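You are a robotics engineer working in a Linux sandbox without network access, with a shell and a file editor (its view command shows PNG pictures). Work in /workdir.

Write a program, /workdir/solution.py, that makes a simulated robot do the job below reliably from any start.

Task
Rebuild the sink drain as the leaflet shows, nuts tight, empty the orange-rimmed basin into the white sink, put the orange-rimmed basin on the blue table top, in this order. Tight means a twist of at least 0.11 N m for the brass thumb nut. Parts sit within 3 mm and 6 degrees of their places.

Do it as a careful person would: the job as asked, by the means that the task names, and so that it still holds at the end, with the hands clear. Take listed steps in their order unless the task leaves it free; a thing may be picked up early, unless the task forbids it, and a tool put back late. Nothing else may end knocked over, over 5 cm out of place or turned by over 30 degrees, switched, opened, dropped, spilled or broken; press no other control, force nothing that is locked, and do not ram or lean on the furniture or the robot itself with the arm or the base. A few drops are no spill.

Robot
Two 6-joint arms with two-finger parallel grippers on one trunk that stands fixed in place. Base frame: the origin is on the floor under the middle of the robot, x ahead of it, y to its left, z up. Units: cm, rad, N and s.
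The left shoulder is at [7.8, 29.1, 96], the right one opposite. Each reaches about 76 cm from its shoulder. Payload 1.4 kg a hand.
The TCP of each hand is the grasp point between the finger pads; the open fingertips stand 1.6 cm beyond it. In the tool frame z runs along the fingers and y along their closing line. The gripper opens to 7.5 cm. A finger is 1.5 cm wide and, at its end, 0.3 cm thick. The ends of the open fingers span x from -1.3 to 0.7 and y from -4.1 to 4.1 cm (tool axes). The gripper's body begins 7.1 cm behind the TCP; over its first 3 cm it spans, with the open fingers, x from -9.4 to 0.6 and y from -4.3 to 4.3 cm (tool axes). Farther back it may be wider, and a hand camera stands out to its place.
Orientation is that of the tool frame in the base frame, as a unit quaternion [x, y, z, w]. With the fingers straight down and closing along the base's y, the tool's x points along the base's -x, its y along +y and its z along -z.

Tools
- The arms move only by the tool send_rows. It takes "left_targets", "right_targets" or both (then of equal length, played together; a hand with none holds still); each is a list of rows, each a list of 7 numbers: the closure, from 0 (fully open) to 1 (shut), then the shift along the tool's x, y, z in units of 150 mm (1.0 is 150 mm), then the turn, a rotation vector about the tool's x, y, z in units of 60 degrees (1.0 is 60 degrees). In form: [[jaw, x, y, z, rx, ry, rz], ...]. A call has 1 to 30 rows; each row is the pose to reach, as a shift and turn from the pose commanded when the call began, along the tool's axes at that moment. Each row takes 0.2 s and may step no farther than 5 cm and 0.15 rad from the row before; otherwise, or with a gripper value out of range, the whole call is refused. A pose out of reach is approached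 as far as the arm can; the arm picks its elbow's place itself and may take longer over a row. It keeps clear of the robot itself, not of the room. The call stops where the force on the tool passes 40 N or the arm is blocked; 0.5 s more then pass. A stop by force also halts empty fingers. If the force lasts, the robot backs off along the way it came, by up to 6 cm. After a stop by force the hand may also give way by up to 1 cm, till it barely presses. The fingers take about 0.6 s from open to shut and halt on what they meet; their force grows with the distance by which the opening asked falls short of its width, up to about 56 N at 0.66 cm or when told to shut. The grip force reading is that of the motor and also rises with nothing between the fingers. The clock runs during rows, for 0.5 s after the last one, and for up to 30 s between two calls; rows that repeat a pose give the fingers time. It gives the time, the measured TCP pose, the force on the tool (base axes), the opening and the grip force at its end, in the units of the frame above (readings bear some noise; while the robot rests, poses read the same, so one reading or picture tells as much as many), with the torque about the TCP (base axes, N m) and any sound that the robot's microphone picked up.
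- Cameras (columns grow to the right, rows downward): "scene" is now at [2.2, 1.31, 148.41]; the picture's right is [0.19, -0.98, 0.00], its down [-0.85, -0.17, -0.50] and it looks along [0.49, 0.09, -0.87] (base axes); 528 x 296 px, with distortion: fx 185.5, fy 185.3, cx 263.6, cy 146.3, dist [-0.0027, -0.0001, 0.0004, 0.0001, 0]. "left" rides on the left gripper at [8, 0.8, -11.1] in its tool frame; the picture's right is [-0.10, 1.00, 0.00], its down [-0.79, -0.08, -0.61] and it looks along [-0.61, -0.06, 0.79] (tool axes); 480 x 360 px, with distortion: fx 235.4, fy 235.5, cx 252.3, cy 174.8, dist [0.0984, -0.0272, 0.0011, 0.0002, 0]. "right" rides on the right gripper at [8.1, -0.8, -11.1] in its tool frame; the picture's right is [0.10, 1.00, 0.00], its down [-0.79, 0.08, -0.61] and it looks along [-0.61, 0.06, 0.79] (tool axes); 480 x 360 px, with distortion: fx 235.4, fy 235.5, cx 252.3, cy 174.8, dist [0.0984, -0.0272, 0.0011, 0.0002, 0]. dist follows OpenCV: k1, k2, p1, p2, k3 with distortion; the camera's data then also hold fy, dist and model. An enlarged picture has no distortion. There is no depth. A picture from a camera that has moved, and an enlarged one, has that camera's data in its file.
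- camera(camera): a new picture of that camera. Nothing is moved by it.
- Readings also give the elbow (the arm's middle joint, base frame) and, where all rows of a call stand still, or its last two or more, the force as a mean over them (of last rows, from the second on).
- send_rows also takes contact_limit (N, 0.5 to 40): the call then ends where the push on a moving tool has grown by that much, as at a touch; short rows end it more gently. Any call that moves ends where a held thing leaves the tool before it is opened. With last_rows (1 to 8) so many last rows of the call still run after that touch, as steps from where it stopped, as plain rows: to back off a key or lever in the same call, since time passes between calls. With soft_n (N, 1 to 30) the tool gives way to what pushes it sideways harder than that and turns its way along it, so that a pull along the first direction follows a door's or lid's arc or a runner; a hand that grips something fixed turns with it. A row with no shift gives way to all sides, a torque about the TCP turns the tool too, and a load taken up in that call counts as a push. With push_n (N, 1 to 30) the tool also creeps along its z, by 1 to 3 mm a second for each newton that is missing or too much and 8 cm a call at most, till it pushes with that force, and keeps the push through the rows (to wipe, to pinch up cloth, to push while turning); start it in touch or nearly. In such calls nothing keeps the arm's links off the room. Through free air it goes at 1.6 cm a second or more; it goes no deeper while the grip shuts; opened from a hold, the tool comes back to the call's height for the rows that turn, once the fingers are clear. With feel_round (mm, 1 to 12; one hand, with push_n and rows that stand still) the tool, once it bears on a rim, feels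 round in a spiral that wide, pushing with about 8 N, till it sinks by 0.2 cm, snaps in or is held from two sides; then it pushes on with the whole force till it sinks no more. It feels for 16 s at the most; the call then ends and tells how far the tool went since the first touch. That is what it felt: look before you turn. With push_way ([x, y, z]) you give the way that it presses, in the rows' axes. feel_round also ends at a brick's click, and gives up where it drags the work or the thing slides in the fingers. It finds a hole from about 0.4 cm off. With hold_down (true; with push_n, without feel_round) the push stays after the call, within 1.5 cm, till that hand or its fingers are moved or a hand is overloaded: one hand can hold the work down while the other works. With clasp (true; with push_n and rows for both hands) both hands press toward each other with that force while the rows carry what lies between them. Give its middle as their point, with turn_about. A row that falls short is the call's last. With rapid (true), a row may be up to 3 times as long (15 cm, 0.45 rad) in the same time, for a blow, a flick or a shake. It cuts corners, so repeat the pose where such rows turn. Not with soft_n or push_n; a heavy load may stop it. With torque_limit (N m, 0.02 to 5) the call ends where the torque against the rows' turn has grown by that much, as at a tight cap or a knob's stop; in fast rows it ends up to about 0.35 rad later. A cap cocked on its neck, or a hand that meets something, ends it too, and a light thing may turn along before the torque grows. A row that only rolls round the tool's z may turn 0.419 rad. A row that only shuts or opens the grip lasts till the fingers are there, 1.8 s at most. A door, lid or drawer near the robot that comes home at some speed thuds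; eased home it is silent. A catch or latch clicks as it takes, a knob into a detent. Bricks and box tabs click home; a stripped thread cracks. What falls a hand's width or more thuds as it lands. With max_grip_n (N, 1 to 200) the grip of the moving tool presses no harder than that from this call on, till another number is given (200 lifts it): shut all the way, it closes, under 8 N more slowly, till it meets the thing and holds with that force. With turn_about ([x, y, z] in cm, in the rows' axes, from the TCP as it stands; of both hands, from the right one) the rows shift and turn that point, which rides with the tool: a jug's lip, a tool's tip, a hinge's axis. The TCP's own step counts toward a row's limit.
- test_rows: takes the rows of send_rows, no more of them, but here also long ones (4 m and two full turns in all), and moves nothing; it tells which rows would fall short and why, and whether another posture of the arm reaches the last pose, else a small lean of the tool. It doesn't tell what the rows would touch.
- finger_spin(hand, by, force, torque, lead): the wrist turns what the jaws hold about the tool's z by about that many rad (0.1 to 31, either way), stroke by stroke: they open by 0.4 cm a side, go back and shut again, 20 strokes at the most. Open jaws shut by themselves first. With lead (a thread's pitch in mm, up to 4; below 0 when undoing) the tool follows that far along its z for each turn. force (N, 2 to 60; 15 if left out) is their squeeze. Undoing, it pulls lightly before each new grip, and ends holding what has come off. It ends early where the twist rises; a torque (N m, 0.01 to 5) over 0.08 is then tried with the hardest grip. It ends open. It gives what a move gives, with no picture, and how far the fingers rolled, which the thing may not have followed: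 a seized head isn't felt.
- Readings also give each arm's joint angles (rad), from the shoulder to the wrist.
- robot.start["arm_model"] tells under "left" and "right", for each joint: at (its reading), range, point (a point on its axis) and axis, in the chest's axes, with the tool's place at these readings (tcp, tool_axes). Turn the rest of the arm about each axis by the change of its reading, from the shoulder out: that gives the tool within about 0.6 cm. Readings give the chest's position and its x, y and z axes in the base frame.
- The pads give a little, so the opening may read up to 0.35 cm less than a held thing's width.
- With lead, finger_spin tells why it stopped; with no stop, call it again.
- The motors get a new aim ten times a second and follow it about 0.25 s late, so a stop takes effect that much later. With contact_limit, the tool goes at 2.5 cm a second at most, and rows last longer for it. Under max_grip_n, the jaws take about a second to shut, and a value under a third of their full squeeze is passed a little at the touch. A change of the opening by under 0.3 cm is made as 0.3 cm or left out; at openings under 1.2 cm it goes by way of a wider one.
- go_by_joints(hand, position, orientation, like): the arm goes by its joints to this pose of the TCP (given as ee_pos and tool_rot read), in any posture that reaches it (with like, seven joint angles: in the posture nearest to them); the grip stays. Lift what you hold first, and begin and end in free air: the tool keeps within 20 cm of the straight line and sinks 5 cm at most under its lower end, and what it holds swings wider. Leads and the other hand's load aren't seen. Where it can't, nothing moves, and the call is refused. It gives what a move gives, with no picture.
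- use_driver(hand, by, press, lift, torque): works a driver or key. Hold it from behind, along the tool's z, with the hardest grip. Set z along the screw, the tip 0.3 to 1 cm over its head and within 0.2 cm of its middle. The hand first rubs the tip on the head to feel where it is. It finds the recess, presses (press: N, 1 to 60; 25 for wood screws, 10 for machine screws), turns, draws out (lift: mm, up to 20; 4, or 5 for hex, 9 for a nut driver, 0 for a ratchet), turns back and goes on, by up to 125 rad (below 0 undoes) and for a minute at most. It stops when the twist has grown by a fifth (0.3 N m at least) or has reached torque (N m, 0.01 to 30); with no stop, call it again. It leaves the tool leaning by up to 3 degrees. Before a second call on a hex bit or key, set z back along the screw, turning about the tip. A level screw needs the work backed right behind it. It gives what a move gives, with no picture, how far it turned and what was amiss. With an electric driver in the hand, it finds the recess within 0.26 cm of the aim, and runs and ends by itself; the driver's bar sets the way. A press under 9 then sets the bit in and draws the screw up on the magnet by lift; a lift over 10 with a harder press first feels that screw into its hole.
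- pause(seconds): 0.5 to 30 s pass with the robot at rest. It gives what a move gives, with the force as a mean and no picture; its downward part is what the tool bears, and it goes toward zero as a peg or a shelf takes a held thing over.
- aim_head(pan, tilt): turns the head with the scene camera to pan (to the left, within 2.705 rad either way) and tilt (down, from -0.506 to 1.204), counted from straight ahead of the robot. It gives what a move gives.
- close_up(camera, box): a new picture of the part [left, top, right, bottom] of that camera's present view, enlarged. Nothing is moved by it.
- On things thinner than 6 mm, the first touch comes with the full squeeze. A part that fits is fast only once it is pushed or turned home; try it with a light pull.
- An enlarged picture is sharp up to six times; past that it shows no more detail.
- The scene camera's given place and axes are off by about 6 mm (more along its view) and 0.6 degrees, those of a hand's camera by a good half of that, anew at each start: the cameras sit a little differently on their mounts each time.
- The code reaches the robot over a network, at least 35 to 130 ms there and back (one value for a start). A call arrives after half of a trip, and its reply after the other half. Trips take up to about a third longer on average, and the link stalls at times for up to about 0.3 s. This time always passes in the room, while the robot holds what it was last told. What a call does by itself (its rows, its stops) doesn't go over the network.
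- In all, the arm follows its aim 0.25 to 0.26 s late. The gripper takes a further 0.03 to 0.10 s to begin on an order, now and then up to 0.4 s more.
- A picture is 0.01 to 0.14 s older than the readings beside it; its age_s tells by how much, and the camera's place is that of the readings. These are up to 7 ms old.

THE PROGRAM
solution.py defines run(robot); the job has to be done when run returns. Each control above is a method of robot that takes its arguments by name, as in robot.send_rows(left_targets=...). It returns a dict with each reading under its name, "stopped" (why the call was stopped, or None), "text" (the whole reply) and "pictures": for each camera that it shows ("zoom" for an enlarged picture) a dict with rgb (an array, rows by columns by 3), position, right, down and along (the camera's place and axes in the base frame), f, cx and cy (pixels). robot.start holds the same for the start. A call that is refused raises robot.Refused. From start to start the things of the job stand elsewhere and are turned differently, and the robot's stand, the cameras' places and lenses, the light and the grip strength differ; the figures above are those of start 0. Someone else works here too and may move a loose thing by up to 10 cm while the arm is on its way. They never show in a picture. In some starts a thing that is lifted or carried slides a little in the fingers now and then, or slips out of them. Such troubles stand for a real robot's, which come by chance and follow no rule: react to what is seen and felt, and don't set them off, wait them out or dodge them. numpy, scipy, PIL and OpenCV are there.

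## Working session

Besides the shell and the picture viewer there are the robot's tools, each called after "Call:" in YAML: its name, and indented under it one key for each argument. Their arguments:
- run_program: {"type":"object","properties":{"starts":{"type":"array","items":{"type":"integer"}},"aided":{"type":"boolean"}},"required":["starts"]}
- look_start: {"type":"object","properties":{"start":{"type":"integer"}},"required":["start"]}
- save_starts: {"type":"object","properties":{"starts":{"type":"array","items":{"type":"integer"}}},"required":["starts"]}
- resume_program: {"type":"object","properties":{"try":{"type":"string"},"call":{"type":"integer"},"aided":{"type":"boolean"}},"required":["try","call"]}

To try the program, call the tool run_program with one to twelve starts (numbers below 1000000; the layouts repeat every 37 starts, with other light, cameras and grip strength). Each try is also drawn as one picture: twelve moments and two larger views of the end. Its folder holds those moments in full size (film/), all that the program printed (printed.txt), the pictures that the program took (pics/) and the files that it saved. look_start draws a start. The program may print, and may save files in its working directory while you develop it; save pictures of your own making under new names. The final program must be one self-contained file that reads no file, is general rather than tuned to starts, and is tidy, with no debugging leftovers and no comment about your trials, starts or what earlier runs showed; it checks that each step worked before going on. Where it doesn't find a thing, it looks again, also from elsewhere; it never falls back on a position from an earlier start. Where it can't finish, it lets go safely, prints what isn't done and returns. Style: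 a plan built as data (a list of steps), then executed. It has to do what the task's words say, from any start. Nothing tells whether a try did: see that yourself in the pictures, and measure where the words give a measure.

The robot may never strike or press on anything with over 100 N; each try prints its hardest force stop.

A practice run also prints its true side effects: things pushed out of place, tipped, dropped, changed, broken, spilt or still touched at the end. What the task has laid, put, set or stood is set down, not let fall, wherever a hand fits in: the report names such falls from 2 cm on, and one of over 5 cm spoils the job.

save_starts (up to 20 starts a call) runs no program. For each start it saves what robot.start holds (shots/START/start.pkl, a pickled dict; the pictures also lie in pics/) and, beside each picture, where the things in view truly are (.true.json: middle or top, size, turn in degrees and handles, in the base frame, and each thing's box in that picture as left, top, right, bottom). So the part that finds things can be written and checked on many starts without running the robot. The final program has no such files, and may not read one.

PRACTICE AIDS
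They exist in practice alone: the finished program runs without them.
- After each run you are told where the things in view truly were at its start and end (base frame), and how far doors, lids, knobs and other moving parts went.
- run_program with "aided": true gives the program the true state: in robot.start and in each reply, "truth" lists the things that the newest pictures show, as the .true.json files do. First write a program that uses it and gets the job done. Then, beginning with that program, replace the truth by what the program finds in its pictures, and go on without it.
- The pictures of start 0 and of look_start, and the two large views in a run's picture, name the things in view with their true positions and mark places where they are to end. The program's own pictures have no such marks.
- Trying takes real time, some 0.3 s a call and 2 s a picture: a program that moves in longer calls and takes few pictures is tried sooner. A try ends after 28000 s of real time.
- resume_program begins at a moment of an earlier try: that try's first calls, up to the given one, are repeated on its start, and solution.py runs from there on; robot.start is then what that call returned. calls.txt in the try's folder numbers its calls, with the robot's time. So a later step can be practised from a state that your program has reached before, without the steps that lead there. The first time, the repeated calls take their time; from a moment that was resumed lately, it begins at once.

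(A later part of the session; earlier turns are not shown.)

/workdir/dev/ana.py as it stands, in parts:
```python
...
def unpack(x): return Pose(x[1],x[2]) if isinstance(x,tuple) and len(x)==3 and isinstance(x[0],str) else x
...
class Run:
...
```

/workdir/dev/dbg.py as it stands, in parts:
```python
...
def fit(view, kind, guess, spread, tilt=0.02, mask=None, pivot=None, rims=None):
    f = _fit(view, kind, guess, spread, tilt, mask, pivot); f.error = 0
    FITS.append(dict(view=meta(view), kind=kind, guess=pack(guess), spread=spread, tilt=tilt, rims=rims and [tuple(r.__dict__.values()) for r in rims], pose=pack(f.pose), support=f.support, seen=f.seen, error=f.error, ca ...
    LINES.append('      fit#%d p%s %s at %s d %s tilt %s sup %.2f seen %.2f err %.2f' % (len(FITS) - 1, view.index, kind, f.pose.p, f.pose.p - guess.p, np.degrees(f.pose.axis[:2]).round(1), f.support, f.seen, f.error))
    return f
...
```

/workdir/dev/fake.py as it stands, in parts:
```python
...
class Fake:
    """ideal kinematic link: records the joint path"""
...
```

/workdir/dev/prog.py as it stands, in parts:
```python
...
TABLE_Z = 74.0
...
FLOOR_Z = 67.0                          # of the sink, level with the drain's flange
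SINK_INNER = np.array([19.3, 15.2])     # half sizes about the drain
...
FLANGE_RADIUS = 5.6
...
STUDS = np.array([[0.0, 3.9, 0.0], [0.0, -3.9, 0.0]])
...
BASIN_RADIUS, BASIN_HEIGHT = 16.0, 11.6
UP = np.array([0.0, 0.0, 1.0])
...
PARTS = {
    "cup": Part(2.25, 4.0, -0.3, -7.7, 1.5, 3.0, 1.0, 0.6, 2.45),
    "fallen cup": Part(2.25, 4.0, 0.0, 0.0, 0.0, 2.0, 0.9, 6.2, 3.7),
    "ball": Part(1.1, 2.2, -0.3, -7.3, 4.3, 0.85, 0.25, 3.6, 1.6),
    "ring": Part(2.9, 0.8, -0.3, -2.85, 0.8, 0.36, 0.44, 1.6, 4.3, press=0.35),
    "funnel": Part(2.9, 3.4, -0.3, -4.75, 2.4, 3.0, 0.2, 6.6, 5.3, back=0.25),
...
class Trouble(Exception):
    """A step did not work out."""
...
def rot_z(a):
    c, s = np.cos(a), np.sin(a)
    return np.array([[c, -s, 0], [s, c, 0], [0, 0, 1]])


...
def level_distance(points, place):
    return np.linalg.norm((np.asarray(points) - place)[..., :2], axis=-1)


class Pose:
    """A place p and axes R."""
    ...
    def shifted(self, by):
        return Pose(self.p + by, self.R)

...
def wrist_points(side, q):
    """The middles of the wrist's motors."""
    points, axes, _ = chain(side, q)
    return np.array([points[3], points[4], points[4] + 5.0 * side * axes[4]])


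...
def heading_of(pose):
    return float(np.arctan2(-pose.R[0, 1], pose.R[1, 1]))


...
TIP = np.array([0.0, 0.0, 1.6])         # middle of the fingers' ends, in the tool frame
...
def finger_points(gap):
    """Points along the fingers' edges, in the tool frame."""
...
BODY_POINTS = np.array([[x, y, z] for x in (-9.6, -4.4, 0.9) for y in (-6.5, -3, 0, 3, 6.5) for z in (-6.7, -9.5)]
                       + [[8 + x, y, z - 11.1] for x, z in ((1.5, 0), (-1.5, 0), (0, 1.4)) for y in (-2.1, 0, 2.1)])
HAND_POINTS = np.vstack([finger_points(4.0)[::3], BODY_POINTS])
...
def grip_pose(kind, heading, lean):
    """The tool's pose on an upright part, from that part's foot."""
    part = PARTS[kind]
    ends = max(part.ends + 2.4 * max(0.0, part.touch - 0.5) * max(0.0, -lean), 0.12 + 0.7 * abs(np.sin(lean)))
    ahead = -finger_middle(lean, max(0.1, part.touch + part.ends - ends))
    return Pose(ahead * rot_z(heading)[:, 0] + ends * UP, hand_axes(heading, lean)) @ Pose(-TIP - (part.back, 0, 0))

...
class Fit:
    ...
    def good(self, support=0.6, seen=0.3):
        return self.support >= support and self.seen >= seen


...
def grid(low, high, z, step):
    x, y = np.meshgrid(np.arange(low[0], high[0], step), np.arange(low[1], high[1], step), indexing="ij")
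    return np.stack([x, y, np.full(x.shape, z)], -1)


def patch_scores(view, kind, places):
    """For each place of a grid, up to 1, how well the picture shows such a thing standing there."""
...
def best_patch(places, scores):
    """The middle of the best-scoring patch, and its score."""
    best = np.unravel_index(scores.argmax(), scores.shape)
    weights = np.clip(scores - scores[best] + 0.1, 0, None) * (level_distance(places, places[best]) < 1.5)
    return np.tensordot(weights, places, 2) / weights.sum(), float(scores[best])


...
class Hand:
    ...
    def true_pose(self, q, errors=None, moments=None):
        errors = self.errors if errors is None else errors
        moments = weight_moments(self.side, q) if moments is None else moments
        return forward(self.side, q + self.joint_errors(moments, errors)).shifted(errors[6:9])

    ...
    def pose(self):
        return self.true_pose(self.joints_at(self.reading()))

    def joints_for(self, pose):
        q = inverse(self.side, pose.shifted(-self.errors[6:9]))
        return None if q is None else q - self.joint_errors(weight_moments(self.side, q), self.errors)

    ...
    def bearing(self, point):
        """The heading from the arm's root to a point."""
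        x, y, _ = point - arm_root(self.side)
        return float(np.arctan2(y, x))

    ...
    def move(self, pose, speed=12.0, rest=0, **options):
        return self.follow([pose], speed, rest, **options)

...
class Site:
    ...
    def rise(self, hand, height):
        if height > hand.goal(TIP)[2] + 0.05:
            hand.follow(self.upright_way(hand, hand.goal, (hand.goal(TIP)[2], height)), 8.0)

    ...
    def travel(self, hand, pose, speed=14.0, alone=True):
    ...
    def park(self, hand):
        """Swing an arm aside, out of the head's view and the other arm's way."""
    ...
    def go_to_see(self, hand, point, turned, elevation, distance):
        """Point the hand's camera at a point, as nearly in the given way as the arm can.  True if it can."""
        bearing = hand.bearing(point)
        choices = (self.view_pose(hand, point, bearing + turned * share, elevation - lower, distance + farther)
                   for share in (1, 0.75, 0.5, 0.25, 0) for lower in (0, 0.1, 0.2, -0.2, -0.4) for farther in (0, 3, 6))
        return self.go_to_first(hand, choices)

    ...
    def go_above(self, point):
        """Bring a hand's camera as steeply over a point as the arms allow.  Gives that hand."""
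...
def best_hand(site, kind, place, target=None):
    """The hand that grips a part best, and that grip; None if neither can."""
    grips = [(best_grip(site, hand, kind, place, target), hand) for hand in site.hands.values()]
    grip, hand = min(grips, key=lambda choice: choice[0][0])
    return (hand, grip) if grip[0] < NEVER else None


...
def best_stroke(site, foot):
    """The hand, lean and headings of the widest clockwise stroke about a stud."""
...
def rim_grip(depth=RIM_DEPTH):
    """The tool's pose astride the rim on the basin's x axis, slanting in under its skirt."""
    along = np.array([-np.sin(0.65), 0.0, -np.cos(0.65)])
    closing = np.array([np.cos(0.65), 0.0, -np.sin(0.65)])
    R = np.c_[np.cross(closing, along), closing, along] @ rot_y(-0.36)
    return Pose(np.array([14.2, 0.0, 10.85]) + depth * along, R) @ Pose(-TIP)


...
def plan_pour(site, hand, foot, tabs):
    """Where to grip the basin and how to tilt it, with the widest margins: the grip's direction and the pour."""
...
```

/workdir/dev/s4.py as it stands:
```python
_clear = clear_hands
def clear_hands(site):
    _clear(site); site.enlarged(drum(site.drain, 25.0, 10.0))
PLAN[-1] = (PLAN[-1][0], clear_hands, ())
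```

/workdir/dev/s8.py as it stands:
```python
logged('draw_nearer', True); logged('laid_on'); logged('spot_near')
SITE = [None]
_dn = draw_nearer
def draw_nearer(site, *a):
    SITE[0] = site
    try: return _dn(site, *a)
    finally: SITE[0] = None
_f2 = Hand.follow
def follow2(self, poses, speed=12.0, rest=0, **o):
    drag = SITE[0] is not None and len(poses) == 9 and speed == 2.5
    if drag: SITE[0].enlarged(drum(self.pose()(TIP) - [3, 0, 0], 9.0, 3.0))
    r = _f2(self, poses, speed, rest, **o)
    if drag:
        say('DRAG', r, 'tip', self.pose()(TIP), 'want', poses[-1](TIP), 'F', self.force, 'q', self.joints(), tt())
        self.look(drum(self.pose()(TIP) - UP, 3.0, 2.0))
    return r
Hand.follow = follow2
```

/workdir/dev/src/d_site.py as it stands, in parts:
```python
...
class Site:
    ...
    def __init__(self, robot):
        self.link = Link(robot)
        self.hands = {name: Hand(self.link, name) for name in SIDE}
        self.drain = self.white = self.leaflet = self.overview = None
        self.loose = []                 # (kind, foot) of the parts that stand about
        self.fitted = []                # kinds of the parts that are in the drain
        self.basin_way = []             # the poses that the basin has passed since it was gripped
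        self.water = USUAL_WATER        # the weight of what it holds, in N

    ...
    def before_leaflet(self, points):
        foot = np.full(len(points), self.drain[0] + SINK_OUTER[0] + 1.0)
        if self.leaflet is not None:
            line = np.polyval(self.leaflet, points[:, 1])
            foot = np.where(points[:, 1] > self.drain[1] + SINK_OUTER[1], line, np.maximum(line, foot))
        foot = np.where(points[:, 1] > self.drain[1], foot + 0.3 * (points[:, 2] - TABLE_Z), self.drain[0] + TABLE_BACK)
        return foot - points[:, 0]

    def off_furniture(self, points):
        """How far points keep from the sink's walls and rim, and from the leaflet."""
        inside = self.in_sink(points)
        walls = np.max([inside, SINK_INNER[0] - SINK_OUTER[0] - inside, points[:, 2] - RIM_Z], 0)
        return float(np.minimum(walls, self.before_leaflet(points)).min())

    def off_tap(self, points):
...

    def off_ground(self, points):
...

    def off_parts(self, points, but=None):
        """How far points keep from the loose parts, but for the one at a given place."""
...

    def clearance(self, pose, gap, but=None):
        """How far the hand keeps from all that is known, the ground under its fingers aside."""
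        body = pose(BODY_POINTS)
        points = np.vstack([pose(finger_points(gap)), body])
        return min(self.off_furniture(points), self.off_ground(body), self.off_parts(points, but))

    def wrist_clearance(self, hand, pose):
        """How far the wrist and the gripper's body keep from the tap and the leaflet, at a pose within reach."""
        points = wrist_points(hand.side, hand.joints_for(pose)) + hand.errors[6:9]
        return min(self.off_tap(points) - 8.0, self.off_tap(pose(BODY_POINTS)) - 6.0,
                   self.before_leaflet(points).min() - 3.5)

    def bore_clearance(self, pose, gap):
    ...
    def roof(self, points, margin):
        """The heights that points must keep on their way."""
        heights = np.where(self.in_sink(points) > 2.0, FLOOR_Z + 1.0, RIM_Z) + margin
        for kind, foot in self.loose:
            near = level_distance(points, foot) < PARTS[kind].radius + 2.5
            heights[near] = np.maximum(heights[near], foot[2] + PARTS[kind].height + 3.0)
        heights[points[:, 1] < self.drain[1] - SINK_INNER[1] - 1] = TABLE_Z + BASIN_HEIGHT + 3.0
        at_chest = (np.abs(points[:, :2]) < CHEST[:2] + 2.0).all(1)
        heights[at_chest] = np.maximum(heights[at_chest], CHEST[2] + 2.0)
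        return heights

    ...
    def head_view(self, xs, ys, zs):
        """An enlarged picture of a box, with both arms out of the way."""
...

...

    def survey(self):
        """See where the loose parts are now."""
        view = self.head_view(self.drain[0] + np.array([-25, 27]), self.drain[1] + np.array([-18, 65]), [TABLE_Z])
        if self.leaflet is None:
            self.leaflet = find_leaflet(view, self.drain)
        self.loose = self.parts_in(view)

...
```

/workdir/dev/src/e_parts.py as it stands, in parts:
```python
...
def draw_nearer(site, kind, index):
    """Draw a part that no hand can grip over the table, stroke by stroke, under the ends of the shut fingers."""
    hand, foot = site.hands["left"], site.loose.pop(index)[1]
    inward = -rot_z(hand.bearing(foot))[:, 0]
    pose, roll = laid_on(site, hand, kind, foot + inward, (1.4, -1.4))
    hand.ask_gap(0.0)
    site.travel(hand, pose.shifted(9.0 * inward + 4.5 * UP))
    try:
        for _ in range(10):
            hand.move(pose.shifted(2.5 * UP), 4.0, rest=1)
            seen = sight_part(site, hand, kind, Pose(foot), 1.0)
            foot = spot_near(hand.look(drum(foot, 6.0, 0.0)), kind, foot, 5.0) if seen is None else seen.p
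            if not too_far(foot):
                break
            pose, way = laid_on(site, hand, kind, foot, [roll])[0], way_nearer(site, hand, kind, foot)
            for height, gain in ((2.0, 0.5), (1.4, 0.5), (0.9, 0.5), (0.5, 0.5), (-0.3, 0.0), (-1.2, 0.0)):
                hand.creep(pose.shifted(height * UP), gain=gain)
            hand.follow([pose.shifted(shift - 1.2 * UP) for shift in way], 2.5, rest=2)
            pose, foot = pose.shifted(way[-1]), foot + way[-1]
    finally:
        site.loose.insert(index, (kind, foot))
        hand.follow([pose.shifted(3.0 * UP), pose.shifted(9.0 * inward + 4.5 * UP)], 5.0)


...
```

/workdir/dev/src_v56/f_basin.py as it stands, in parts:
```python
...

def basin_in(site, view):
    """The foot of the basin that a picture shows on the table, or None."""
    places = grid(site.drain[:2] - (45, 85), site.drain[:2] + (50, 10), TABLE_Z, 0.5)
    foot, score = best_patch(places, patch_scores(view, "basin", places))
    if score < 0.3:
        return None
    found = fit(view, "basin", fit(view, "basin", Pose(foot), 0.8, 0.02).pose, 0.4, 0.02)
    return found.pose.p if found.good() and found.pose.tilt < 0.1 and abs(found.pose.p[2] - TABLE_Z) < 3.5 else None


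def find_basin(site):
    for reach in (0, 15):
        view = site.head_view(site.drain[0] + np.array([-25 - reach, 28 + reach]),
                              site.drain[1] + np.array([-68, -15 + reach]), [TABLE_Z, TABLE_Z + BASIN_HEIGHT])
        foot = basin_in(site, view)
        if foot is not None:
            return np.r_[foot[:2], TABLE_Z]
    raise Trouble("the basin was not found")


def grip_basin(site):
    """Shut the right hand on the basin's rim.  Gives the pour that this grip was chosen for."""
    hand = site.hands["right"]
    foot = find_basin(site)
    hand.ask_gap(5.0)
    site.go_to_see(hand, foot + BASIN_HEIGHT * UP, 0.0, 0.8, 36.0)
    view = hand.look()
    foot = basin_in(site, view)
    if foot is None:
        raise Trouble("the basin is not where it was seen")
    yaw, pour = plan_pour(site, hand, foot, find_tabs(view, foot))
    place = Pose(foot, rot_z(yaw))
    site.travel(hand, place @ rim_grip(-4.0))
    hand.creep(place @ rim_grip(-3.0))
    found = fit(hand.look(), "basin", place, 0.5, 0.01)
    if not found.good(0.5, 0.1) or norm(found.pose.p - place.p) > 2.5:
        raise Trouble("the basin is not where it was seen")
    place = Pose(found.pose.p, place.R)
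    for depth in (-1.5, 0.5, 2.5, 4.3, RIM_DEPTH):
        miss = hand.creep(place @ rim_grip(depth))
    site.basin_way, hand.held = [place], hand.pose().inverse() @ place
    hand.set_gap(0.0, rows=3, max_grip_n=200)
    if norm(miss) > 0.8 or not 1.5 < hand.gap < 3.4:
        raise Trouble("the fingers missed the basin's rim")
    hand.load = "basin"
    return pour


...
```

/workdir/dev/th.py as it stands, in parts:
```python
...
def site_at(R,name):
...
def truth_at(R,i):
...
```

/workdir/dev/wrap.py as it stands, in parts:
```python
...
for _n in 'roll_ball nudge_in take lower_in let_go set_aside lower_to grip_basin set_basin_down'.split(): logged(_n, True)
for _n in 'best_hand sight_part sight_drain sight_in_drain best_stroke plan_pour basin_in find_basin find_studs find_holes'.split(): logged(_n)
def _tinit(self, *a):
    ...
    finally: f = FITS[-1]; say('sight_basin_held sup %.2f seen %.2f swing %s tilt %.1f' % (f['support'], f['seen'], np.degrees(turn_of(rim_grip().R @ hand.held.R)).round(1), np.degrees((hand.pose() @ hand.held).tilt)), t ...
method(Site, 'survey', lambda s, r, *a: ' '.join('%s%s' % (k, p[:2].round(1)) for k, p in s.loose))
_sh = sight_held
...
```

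```bash
cd /workdir/dev; cp -r src src_v59 2>/dev/null; python3 - <<'E'
import re
p='src/d_site.py'; s=open(p).read()
s=s.replace("""        self.drain = self.white = self.leaflet = self.overview = None
""","""        self.drain = self.white = self.leaflet = self.basin = self.overview = None
""")
s=s.replace('''    def clearance(self, pose, gap, but=None):
        """How far the hand keeps from all that is known, the ground under its fingers aside."""
        body = pose(BODY_POINTS)
        points = np.vstack([pose(finger_points(gap)), body])
        return min(self.off_furniture(points), self.off_ground(body), self.off_parts(points, but))

    def wrist_clearance(self, hand, pose):
        """How far the wrist and the gripper's body keep from the tap and the leaflet, at a pose within reach."""
        points = wrist_points(hand.side, hand.joints_for(pose)) + hand.errors[6:9]
        return min(self.off_tap(points) - 8.0, self.off_tap(pose(BODY_POINTS)) - 6.0,
                   self.before_leaflet(points).min() - 3.5)
''','''    def off_basin(self, points):
        if self.basin is None:
            return 9.0
        return float(np.maximum(level_distance(points, self.basin) - BASIN_RADIUS,
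                                points[:, 2] - TABLE_Z - BASIN_HEIGHT).min())

    def clearance(self, pose, gap, but=None):
        """How far the hand keeps from all that is known, the ground under its fingers aside."""
        body = pose(BODY_POINTS)
        points = np.vstack([pose(finger_points(gap)), body])
        return min(self.off_furniture(points), self.off_ground(body), self.off_parts(points, but),
                   self.off_basin(points) - 2.0)

    def wrist_clearance(self, hand, pose):
        """How far the wrist and the gripper's body keep from the tall things, at a pose within reach."""
        points, body = wrist_points(hand.side, hand.joints_for(pose)) + hand.errors[6:9], pose(BODY_POINTS)
        return min(self.off_tap(points) - 8.0, self.off_tap(body) - 6.0, self.before_leaflet(points).min() - 3.5,
                   self.off_basin(points) - 4.5, self.off_basin(body) - 1.5)
''')
s=s.replace('''        heights[points[:, 1] < self.drain[1] - SINK_INNER[1] - 1] = TABLE_Z + BASIN_HEIGHT + 3.0
''','''        at_basin = points[:, 1] < self.drain[1] - SINK_INNER[1] - 1
        if self.basin is not None:
            at_basin |= level_distance(points, self.basin) < BASIN_RADIUS + 2.0
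        heights[at_basin] = TABLE_Z + BASIN_HEIGHT + 3.0
''')
s=s.replace('''    def survey(self):
        """See where the loose parts are now."""
        view''','''    def basin_in(self, view):
        """The foot of the basin that a picture shows on the table, or None."""
        places = grid(self.drain[:2] - (45, 85), self.drain[:2] + (50, 10), TABLE_Z, 0.5)
        foot, score = best_patch(places, patch_scores(view, "basin", places))
        if score < 0.3:
            return None
        found = fit(view, "basin", fit(view, "basin", Pose(foot), 0.8, 0.02).pose, 0.4, 0.02)
        stands = found.good() and found.pose.tilt < 0.1 and abs(found.pose.p[2] - TABLE_Z) < 3.5
        return found.pose.p if stands else None

    def sight_basin(self):
        """See where the basin stands now.  True if it is seen."""
        for reach in (0, 15):
            xs, ys = self.drain[:2, None] + [[-25 - reach, 28 + reach], [-68, -15 + reach]]
            foot = self.basin_in(self.head_view(xs, ys, [TABLE_Z, TABLE_Z + BASIN_HEIGHT]))
            if foot is not None:
                self.basin = np.r_[foot[:2], TABLE_Z]
                return True
        return False

    def survey(self):
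        """See where the basin and the loose parts are now."""
        self.sight_basin()
        view''')
open(p,'w').write(s)

p='src/f_basin.py'; s=open(p).read()
a=s.index('def basin_in(site, view):'); b=s.index('def grip_basin(site):')
s=s[:a]+'''def find_basin(site):
    if not site.sight_basin():
        raise Trouble("the basin was not found")
    return site.basin


'''+s[b:]
s=s.replace("foot = basin_in(site, view)","foot = site.basin_in(view)")
open(p,'w').write(s)

p='src/e_parts.py'; s=open(p).read()
s=s.replace("""        for _ in range(10):
            hand.move(pose.shifted(2.5 * UP), 4.0, rest=1)""","""        for _ in range(20):
            hand.move(pose.shifted(2.5 * UP), 4.0, rest=1)""")
open(p,'w').write(s)

s=open('wrap.py').read()
s=s.replace("plan_pour basin_in find_basin","plan_pour find_basin")
s=s.replace("""' '.join('%s%s' % (k, p[:2].round(1)) for k, p in s.loose))""","""' '.join('%s%s' % (k, p[:2].round(1)) for k, p in s.loose) + ' basin %s' % s.basin)""")
open('wrap.py','w').write(s)
E
./build.sh dbg.py wrap.py s4.py s8.py; grep -n "site.travel\|go_to_see" src/f_basin.py
```

```text
122:    site.go_to_see(hand, foot + BASIN_HEIGHT * UP, 0.0, 0.8, 36.0)
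129:    site.travel(hand, place @ rim_grip(-4.0))
```

```bash
cd /workdir/dev; cat > j4.py <<'E'
from fake import *
import copy
R=Run('59.98')
def fresh(name='11',basin=(48.8,-35.3)):
    site=site_at(R,name); site.basin=np.r_[basin,74.0]+(site.drain-[51.9,-5,67]); site.loose=[]
    F=Fake(site); return site,F
def worst(site,F):
    w=99
    for n,q,load in F.path:
        h=site.hands[n]; T=h.true_pose(q); w=min(w,site.off_basin(T(HAND_POINTS)),site.off_basin(wrist_points(h.side,q)+h.errors[6:9])-3.5)
    F.path=[]; return round(w,1)
for basin in ((48.8,-35.3),(42,-35),(56,-35)):
    site,F=fresh(basin=basin); print('basin',basin)
    for h in site.hands.values(): site.park(h)
    F.path=[]
    for h in site.hands.values():
        o=[]
        for w in ((0.0, 0.85, 28), (0.9, 0.95, 24), (-0.9, 0.95, 24), (0.0, 0.7, 19), (0.4, 0.7, 22), (-0.4, 0.8, 30)):
            ok=site.go_to_see(h,site.drain,*w); o.append((ok,round(heading_of(h.goal)-h.bearing(site.drain),2),worst(site,F)))
        site.park(h); print(' cal',h.name,o,worst(site,F))
    h=site.go_above(site.drain+PARTS['ball'].seat*UP); w=worst(site,F); site.park(h); print(' above',h.name,w,worst(site,F))
    for st in STUDS:
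        h,lean,run=best_stroke(site,site.drain+st-.3*UP)
        o=[]
        for hd in (run[0],run[len(run)//2],run[-1]):
            P=grip_pose('nut',hd,lean).shifted(site.drain+st+.3*UP)
            site.travel(h,P.shifted(3.4*UP)); h.move(P); site.rise(h,FLOOR_Z+6); site.park(h); o.append(worst(site,F))
        print(' nut',h.name,lean,len(run),np.round([run[0],run[-1]],2),o)
    for kind in ('cup','ring','funnel','sieve','grate','nut','nut'):
        for ang in (150,210,270):
            tgt=site.drain+(STUDS[ang==210 and 1 or 0] if kind=='nut' else 0)
            foot=site.drain+(FLANGE_RADIUS+1.6+PARTS[kind].radius)*rot_z(np.radians(ang))[:,0]
            b=best_hand(site,kind,Pose(foot,rot_z(np.pi/2)),tgt)
            if b is None: print('  ',kind,ang,'NEVER'); continue
            h,(c,hd,lean)=b; P=Pose(foot)@grip_pose(kind,hd,lean)
            site.travel(h,P.shifted(5*UP)); h.move(P); site.rise(h,FLOOR_Z+6); site.park(h)
            print('  ',kind,ang,h.name[0],'%.1f %.2f %.2f'%(c,hd,lean),worst(site,F),end=' |')
        print()
    h=site.hands['right']; foot=site.basin
    print(' see',site.go_to_see(h, foot + BASIN_HEIGHT * UP, 0.0, 0.8, 36.0),worst(site,F), h.goal(TIP))
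    yaw,pour=plan_pour(site,h,foot,0.0); site.travel(h,Pose(foot,rot_z(yaw))@rim_grip(-4.0)); print(' grip',yaw,worst(site,F), site.wrist_clearance(h,h.goal), h.goal(TIP), (Pose(foot,rot_z(yaw))@rim_grip(-4.0))(TIP)); site.park(h); print(worst(site,F))
E
time python3 j4.py
```

```text
basin (48.8, -35.3)
 cal left [(True, 0.0, 8.9), (True, 0.9, 5.4), (True, -0.9, 5.4), (True, 0.0, 6.7), (True, 0.4, 6.7), (True, -0.4, 7.2)] 13.6
 cal right [(True, 0.0, 3.0), (True, 0.9, 2.7), (True, -0.9, 3.7), (True, 0.0, 5.5), (True, 0.4, 3.9), (True, -0.4, 5.0)] 3.0
 above right 2.6 2.6
 nut right 0.38 25 [ 1.77 -0.63] [2.7, 3.0, 2.6]
 nut right 0.22 10 [ 0.54 -0.36] [2.9, 2.8, 2.7]
   cup 150 r 0.0 0.68 0.35 3.0 |   cup 210 r 0.2 0.10 0.35 3.0 |   cup 270 NEVER

   ring 150 r 0.1 0.89 0.30 3.0 |   ring 210 l 0.2 -1.22 0.45 4.4 |   ring 270 NEVER

   funnel 150 r 0.5 0.69 0.30 3.0 |   funnel 210 l 0.6 -1.22 0.45 4.3 |   funnel 270 NEVER

   sieve 150 r 0.3 0.69 0.30 3.0 |   sieve 210 l 0.4 -1.22 0.45 4.3 |   sieve 270 NEVER

   grate 150 r 0.0 0.52 0.30 3.0 |   grate 210 r 0.5 0.30 0.25 3.0 |   grate 270 NEVER

   nut 150 r 0.0 0.85 0.35 3.0 |   nut 210 r 0.1 0.10 0.25 2.8 |   nut 270 l 1.8 -1.35 0.70 2.7 |
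   nut 150 r 0.0 0.85 0.35 3.0 |   nut 210 r 0.1 0.10 0.25 2.8 |   nut 270 l 1.8 -1.35 0.70 2.7 |
 see True 12.2 [ 35.63 -32.74 102.56]
 grip 2.158407346410211 2.4 6.317826431064745 [ 39.42 -21.08  88.03] [ 39.42 -21.08  88.03]
2.4
basin (42, -35)
 cal left [(True, 0.0, 9.0), (True, 0.9, 4.0), (True, -0.9, 4.0), (True, 0.0, 7.7), (True, 0.4, 7.7), (True, -0.4, 8.3)] 13.1
 cal right [(True, 0.0, 3.0), (True, 0.9, 4.6), (True, -0.9, 3.5), (True, 0.0, 5.3), (True, 0.4, 3.1), (True, -0.4, 4.8)] 3.0
 above right 3.0 3.0
 nut right 0.38 25 [ 1.77 -0.63] [2.9, 2.9, 2.9]
 nut right 0.38 14 [ 0.34 -0.96] [3.0, 2.9, 2.8]
   cup 150 r 0.0 0.68 0.35 3.0 |   cup 210 l 0.5 -1.41 0.50 3.9 |   cup 270 NEVER

   ring 150 r 0.1 0.89 0.30 3.0 |   ring 210 l 0.2 -1.42 0.50 3.9 |   ring 270 NEVER

   funnel 150 r 0.5 0.69 0.30 2.8 |   funnel 210 l 0.7 -1.42 0.50 3.7 |   funnel 270 NEVER

   sieve 150 r 0.3 0.69 0.30 3.0 |   sieve 210 l 0.5 -1.42 0.50 3.7 |   sieve 270 NEVER

   grate 150 r 0.0 0.52 0.30 3.0 |   grate 210 l 1.3 -1.45 0.50 3.3 |   grate 270 NEVER

   nut 150 r 0.0 0.85 0.35 2.7 |   nut 210 r 0.2 -0.10 0.30 3.0 |   nut 270 l 1.8 -1.35 0.70 2.6 |
   nut 150 r 0.0 0.85 0.35 2.7 |   nut 210 r 0.2 -0.10 0.30 3.0 |   nut 270 l 1.8 -1.35 0.70 2.6 |
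 see True 11.3 [ 28.86 -32.26 102.56]
 grip 1.9584073464102119 2.4 6.317826431064741 [ 35.56 -19.23  88.03] [ 35.56 -19.23  88.03]
2.4
basin (56, -35)
 cal left [(True, 0.0, 10.1), (True, 0.9, 6.7), (True, -0.9, 6.0), (True, 0.0, 7.2), (True, 0.4, 7.0), (True, -0.4, 7.4)] 15.3
 cal right [(True, 0.0, 3.0), (True, 0.45, 4.3), (True, -0.9, 4.3), (True, 0.0, 6.7), (True, 0.4, 5.1), (True, -0.4, 5.1)] 2.9
 above right 2.8 2.8
 nut right 0.38 25 [ 1.77 -0.63] [2.9, 2.8, 3.0]
 nut right 0.14 9 [ 0.74 -0.06] [3.0, 3.0, 2.9]
   cup 150 r 0.0 0.68 0.35 3.0 |   cup 210 r 0.0 0.50 0.35 2.9 |   cup 270 r 4.1 -1.26 0.70 2.2 |
   ring 150 r 0.1 0.89 0.30 3.0 |   ring 210 r 0.1 0.50 0.25 3.0 |   ring 270 r 3.0 -1.28 0.70 2.0 |
   funnel 150 r 0.5 0.69 0.30 2.9 |   funnel 210 r 0.5 0.50 0.30 3.0 |   funnel 270 NEVER

   sieve 150 r 0.3 0.69 0.30 2.9 |   sieve 210 r 0.3 0.50 0.30 3.0 |   sieve 270 NEVER

   grate 150 r 0.0 0.52 0.30 3.0 |   grate 210 r 0.0 0.50 0.30 3.0 |   grate 270 NEVER

   nut 150 r 0.0 0.85 0.35 3.0 |   nut 210 r 0.1 0.70 0.35 3.0 |   nut 270 l 0.8 -1.15 0.70 3.4 |
   nut 150 r 0.0 0.85 0.35 3.0 |   nut 210 r 0.1 0.70 0.35 3.0 |   nut 270 l 0.8 -1.15 0.70 3.4 |
 see True 13.1 [ 42.78 -32.73 102.56]
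 grip 2.158407346410211 2.4 6.317826431064745 [ 46.62 -20.78  88.03] [ 46.62 -20.78  88.03]
2.4
real	0m36.146s
user	0m36.034s
sys	0m0.124s
```

```bash
cd /workdir/dev; cat > j5.py <<'E'
from th import *
for d in sorted(glob.glob('/workdir/runs/05[359]_start*')):
    try: R=Run('%d.%s'%(int(d.split('/')[-1][:3]),d.split('start')[-1])); site=site_at(R,'11')
    except Exception as e: print(d,e); continue
    i0=R.check['11']['call']
    F=[f for f in R.fits if f['kind']=='basin' and f['call']>=i0][:4]
    T=next(truth_at(R,i) for i in range(i0,i0+12) if 'basin' in truth_at(R,i))['basin']
    true=np.array([36.9+5*round((site.drain[0]-36.9)/5),5*round(site.drain[1]/5),67]); off=site.drain-true
    L=[l for l in open(d+'/lines.txt') if '< best_stroke' in l]
    print(d[-12:],true[:2],np.array(T['centre'][:2]),'head',(unpack(F[1]['pose']).p-off)[:2]-T['centre'][:2],'hand',(unpack(F[3]['pose']).p-off)[:2]-T['centre'][:2], [l.split('=')[1][:14] for l in L])
E
python3 j5.py; grep -c stroke ../runs/05[359]_start*/lines.txt
```

```text
/053_start82 [41.9  0. ] [ 41.  -43.5] head [0.15 0.4 ] hand [-0.43 -0.3 ] [' (L 0.30 (0.77', ' (L 0.30 (0.64']
/053_start83 [ 36.9 -10. ] [ 43.7 -50.5] head [-0.44  0.55] hand [-0.55 -0.48] [' (L 0.30 (0.55', ' (L 0.30 (0.36']
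/053_start84 [41.9  5. ] [ 46.2 -35.4] head [-1.26  0.29] hand [-0.5  -0.95] [' (L 0.30 (0.91', ' (L 0.30 (0.76']
/053_start85 [ 41.9 -10. ] [ 52.9 -44.6] head [-0.2   0.44] hand [-0.39 -0.27] [' (L 0.30 (0.62', ' (R 0.30 (1.84']
/053_start86 [51.9  5. ] [ 50.9 -34.2] head [-0.52  0.41] hand [-0.34 -0.52] [' (L 0.30 (0.97', ' (L 0.38 (0.64']
/053_start87 [46.9  5. ] [ 46.2 -32.8] head [-0.97  0.36] hand [-0.62 -0.46] [' (L 0.30 (0.95', ' (L 0.30 (0.81']
/053_start88 [46.9  0. ] [ 53.6 -36.3] head [-0.18  0.48] hand [ 0.14 -0.15] [' (L 0.30 (0.85', ' (L 0.30 (0.72']
/053_start89 [41.9 -5. ] [ 41.6 -46.2] head [-0.99  0.55] hand [-0.43  0.01] [' (L 0.30 (0.69', ' (L 0.30 (0.58']
055_start115 [ 51.9 -10. ] [ 55.3 -51.2] head [-0.87  0.5 ] hand [-0.45 -0.36] [' (R 0.30 (1.89', ' (R 0.30 (1.75']
055_start116 [ 46.9 -10. ] [ 45.  -53.5] head [-0.35  0.69] hand [-0.73 -0.42] [' (R 0.30 (1.93', ' (R 0.30 (1.77']
055_start117 [41.9  0. ] [ 46.9 -40.9] head [-0.59  0.43] hand [-0.31  0.01] [' (L 0.30 (0.78', ' (L 0.30 (0.65']
055_start118 [46.9 -5. ] [ 47.1 -46.1] head [-0.2   0.32] hand [-0.17 -0.44] [' (L 0.30 (0.77', ' (R 0.30 (1.89']
055_start119 [41.9  0. ] [ 41.  -43.5] head [-0.03  0.43] hand [-0.58 -0.27] [' (L 0.30 (0.78', ' (L 0.30 (0.65']
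055_start120 [ 36.9 -10. ] [ 43.7 -50.5] head [-0.87  0.66] hand [-0.23 -0.31] [' (L 0.30 (0.52', ' (L 0.38 (0.43']
055_start121 [41.9  5. ] [ 46.2 -35.4] head [-0.76  0.36] hand [-0.48 -0.67] [' (L 0.30 (0.89', ' (L 0.30 (0.74']
055_start122 [ 41.9 -10. ] [ 52.9 -44.6] head [-0.86  0.36] hand [-0.55 -0.16] [' (L 0.30 (0.60', ' (R 0.30 (1.82']
059_start135 [51.9 -5. ] [ 48.7 -35.5] head [-0.3   0.41] hand [-0.22 -0.5 ] [' (R 0.38 (1.75', ' (R 0.30 (1.82']
/059_start21 [41.9  5. ] [ 50.  -36.9] head [-0.78  0.35] hand [-0.25 -0.49] [' (L 0.30 (0.86', ' (L 0.30 (0.72']
/059_start24 [51.9 -5. ] [ 48.8 -35.5] head [-0.58  0.26] hand [-0.31 -0.53] [' (R 0.38 (1.77', ' (R 0.30 (1.85']
/059_start33 [36.9 -5. ] [ 45.5 -45. ] head [-0.55  0.53] hand [-0.42 -0.77] [' (L 0.30 (0.61', ' (L 0.30 (0.50']
/059_start35 [51.9  0. ] [ 56.2 -38.9] head [-0.59  0.36] hand [-0.2  -0.19] [' (L 0.30 (0.88', ' (R 0.30 (1.89']
/059_start61 [51.9 -5. ] [ 48.8 -35.3] head [-0.26  0.38] hand [-0.14 -0.64] [' (R 0.38 (1.77', ' (R 0.30 (1.84']
/059_start72 [51.9  0. ] [ 56.2 -38.9] head [-1.    0.43] hand [-0.2  -0.02] [' (L 0.30 (0.88', ' (R 0.30 (1.90']
../runs/053_start82/lines.txt:33
../runs/053_start83/lines.txt:33
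../runs/053_start84/lines.txt:32
../runs/053_start85/lines.txt:33
../runs/053_start86/lines.txt:36
../runs/053_start87/lines.txt:32
../runs/053_start88/lines.txt:33
../runs/053_start89/lines.txt:32
../runs/055_start115/lines.txt:32
../runs/055_start116/lines.txt:32
../runs/055_start117/lines.txt:32
../runs/055_start118/lines.txt:33
../runs/055_start119/lines.txt:33
../runs/055_start120/lines.txt:32
../runs/055_start121/lines.txt:32
../runs/055_start122/lines.txt:34
../runs/059_start135/lines.txt:36
../runs/059_start21/lines.txt:32
../runs/059_start24/lines.txt:36
../runs/059_start33/lines.txt:33
../runs/059_start35/lines.txt:33
../runs/059_start61/lines.txt:35
../runs/059_start72/lines.txt:33
../runs/059_start98/lines.txt:35Traceback (most recent call last):
  File "/workdir/dev/j5.py", line 10, in <module>
    print(d[-12:],true[:2],np.array(T['centre'][:2]),'head',(unpack(F[1]['pose']).p-off)[:2]-T['centre'][:2],'hand',(unpack(F[3]['pose']).p-off)[:2]-T['centre'][:2], [l.split('=')[1][:14] for l in L])
                                                                    ~^^^
IndexError: list index out of range
```

```bash
cd /workdir/dev; sed -i 's/self.off_basin(points) - 2.0)/self.off_basin(points) - 0.8)/; s/self.off_basin(points) - 4.5, self.off_basin(body) - 1.5)/self.off_basin(points) - 4.5, self.off_basin(body) - 1.3)/' src/d_site.py; ./build.sh dbg.py wrap.py s4.py s8.py; python3 j4.py | grep -E "basin|nut right|nut left|cal right|above"
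```

```text
basin (48.8, -35.3)
 cal right [(True, 0.0, 3.0), (True, 0.9, 2.7), (True, -0.9, 3.7), (True, 0.0, 5.5), (True, 0.4, 3.8), (True, -0.4, 3.8)] 3.0
 above right 2.6 2.6
 nut right 0.38 25 [ 1.77 -0.63] [2.7, 3.0, 2.6]
 nut right 0.3 13 [ 0.64 -0.56] [2.1, 2.8, 2.1]
basin (42, -35)
 cal right [(True, 0.0, 3.0), (True, 0.9, 2.8), (True, -0.9, 3.5), (True, 0.0, 5.3), (True, 0.4, 3.5), (True, -0.4, 3.8)] 3.0
 above right 3.0 3.0
 nut right 0.38 25 [ 1.77 -0.63] [2.9, 2.9, 2.9]
 nut right 0.3 15 [ 0.44 -0.96] [2.8, 2.8, 2.8]
basin (56, -35)
 cal right [(True, 0.0, 3.0), (True, 0.9, 3.3), (True, -0.9, 3.1), (True, 0.0, 6.7), (True, 0.4, 3.5), (True, -0.4, 3.5)] 2.9
 above right 2.8 2.8
 nut right 0.38 25 [ 1.77 -0.63] [2.9, 2.8, 3.0]
 nut right 0.46 17 [ 0.64 -0.96] [2.2, 2.9, 3.0]
```

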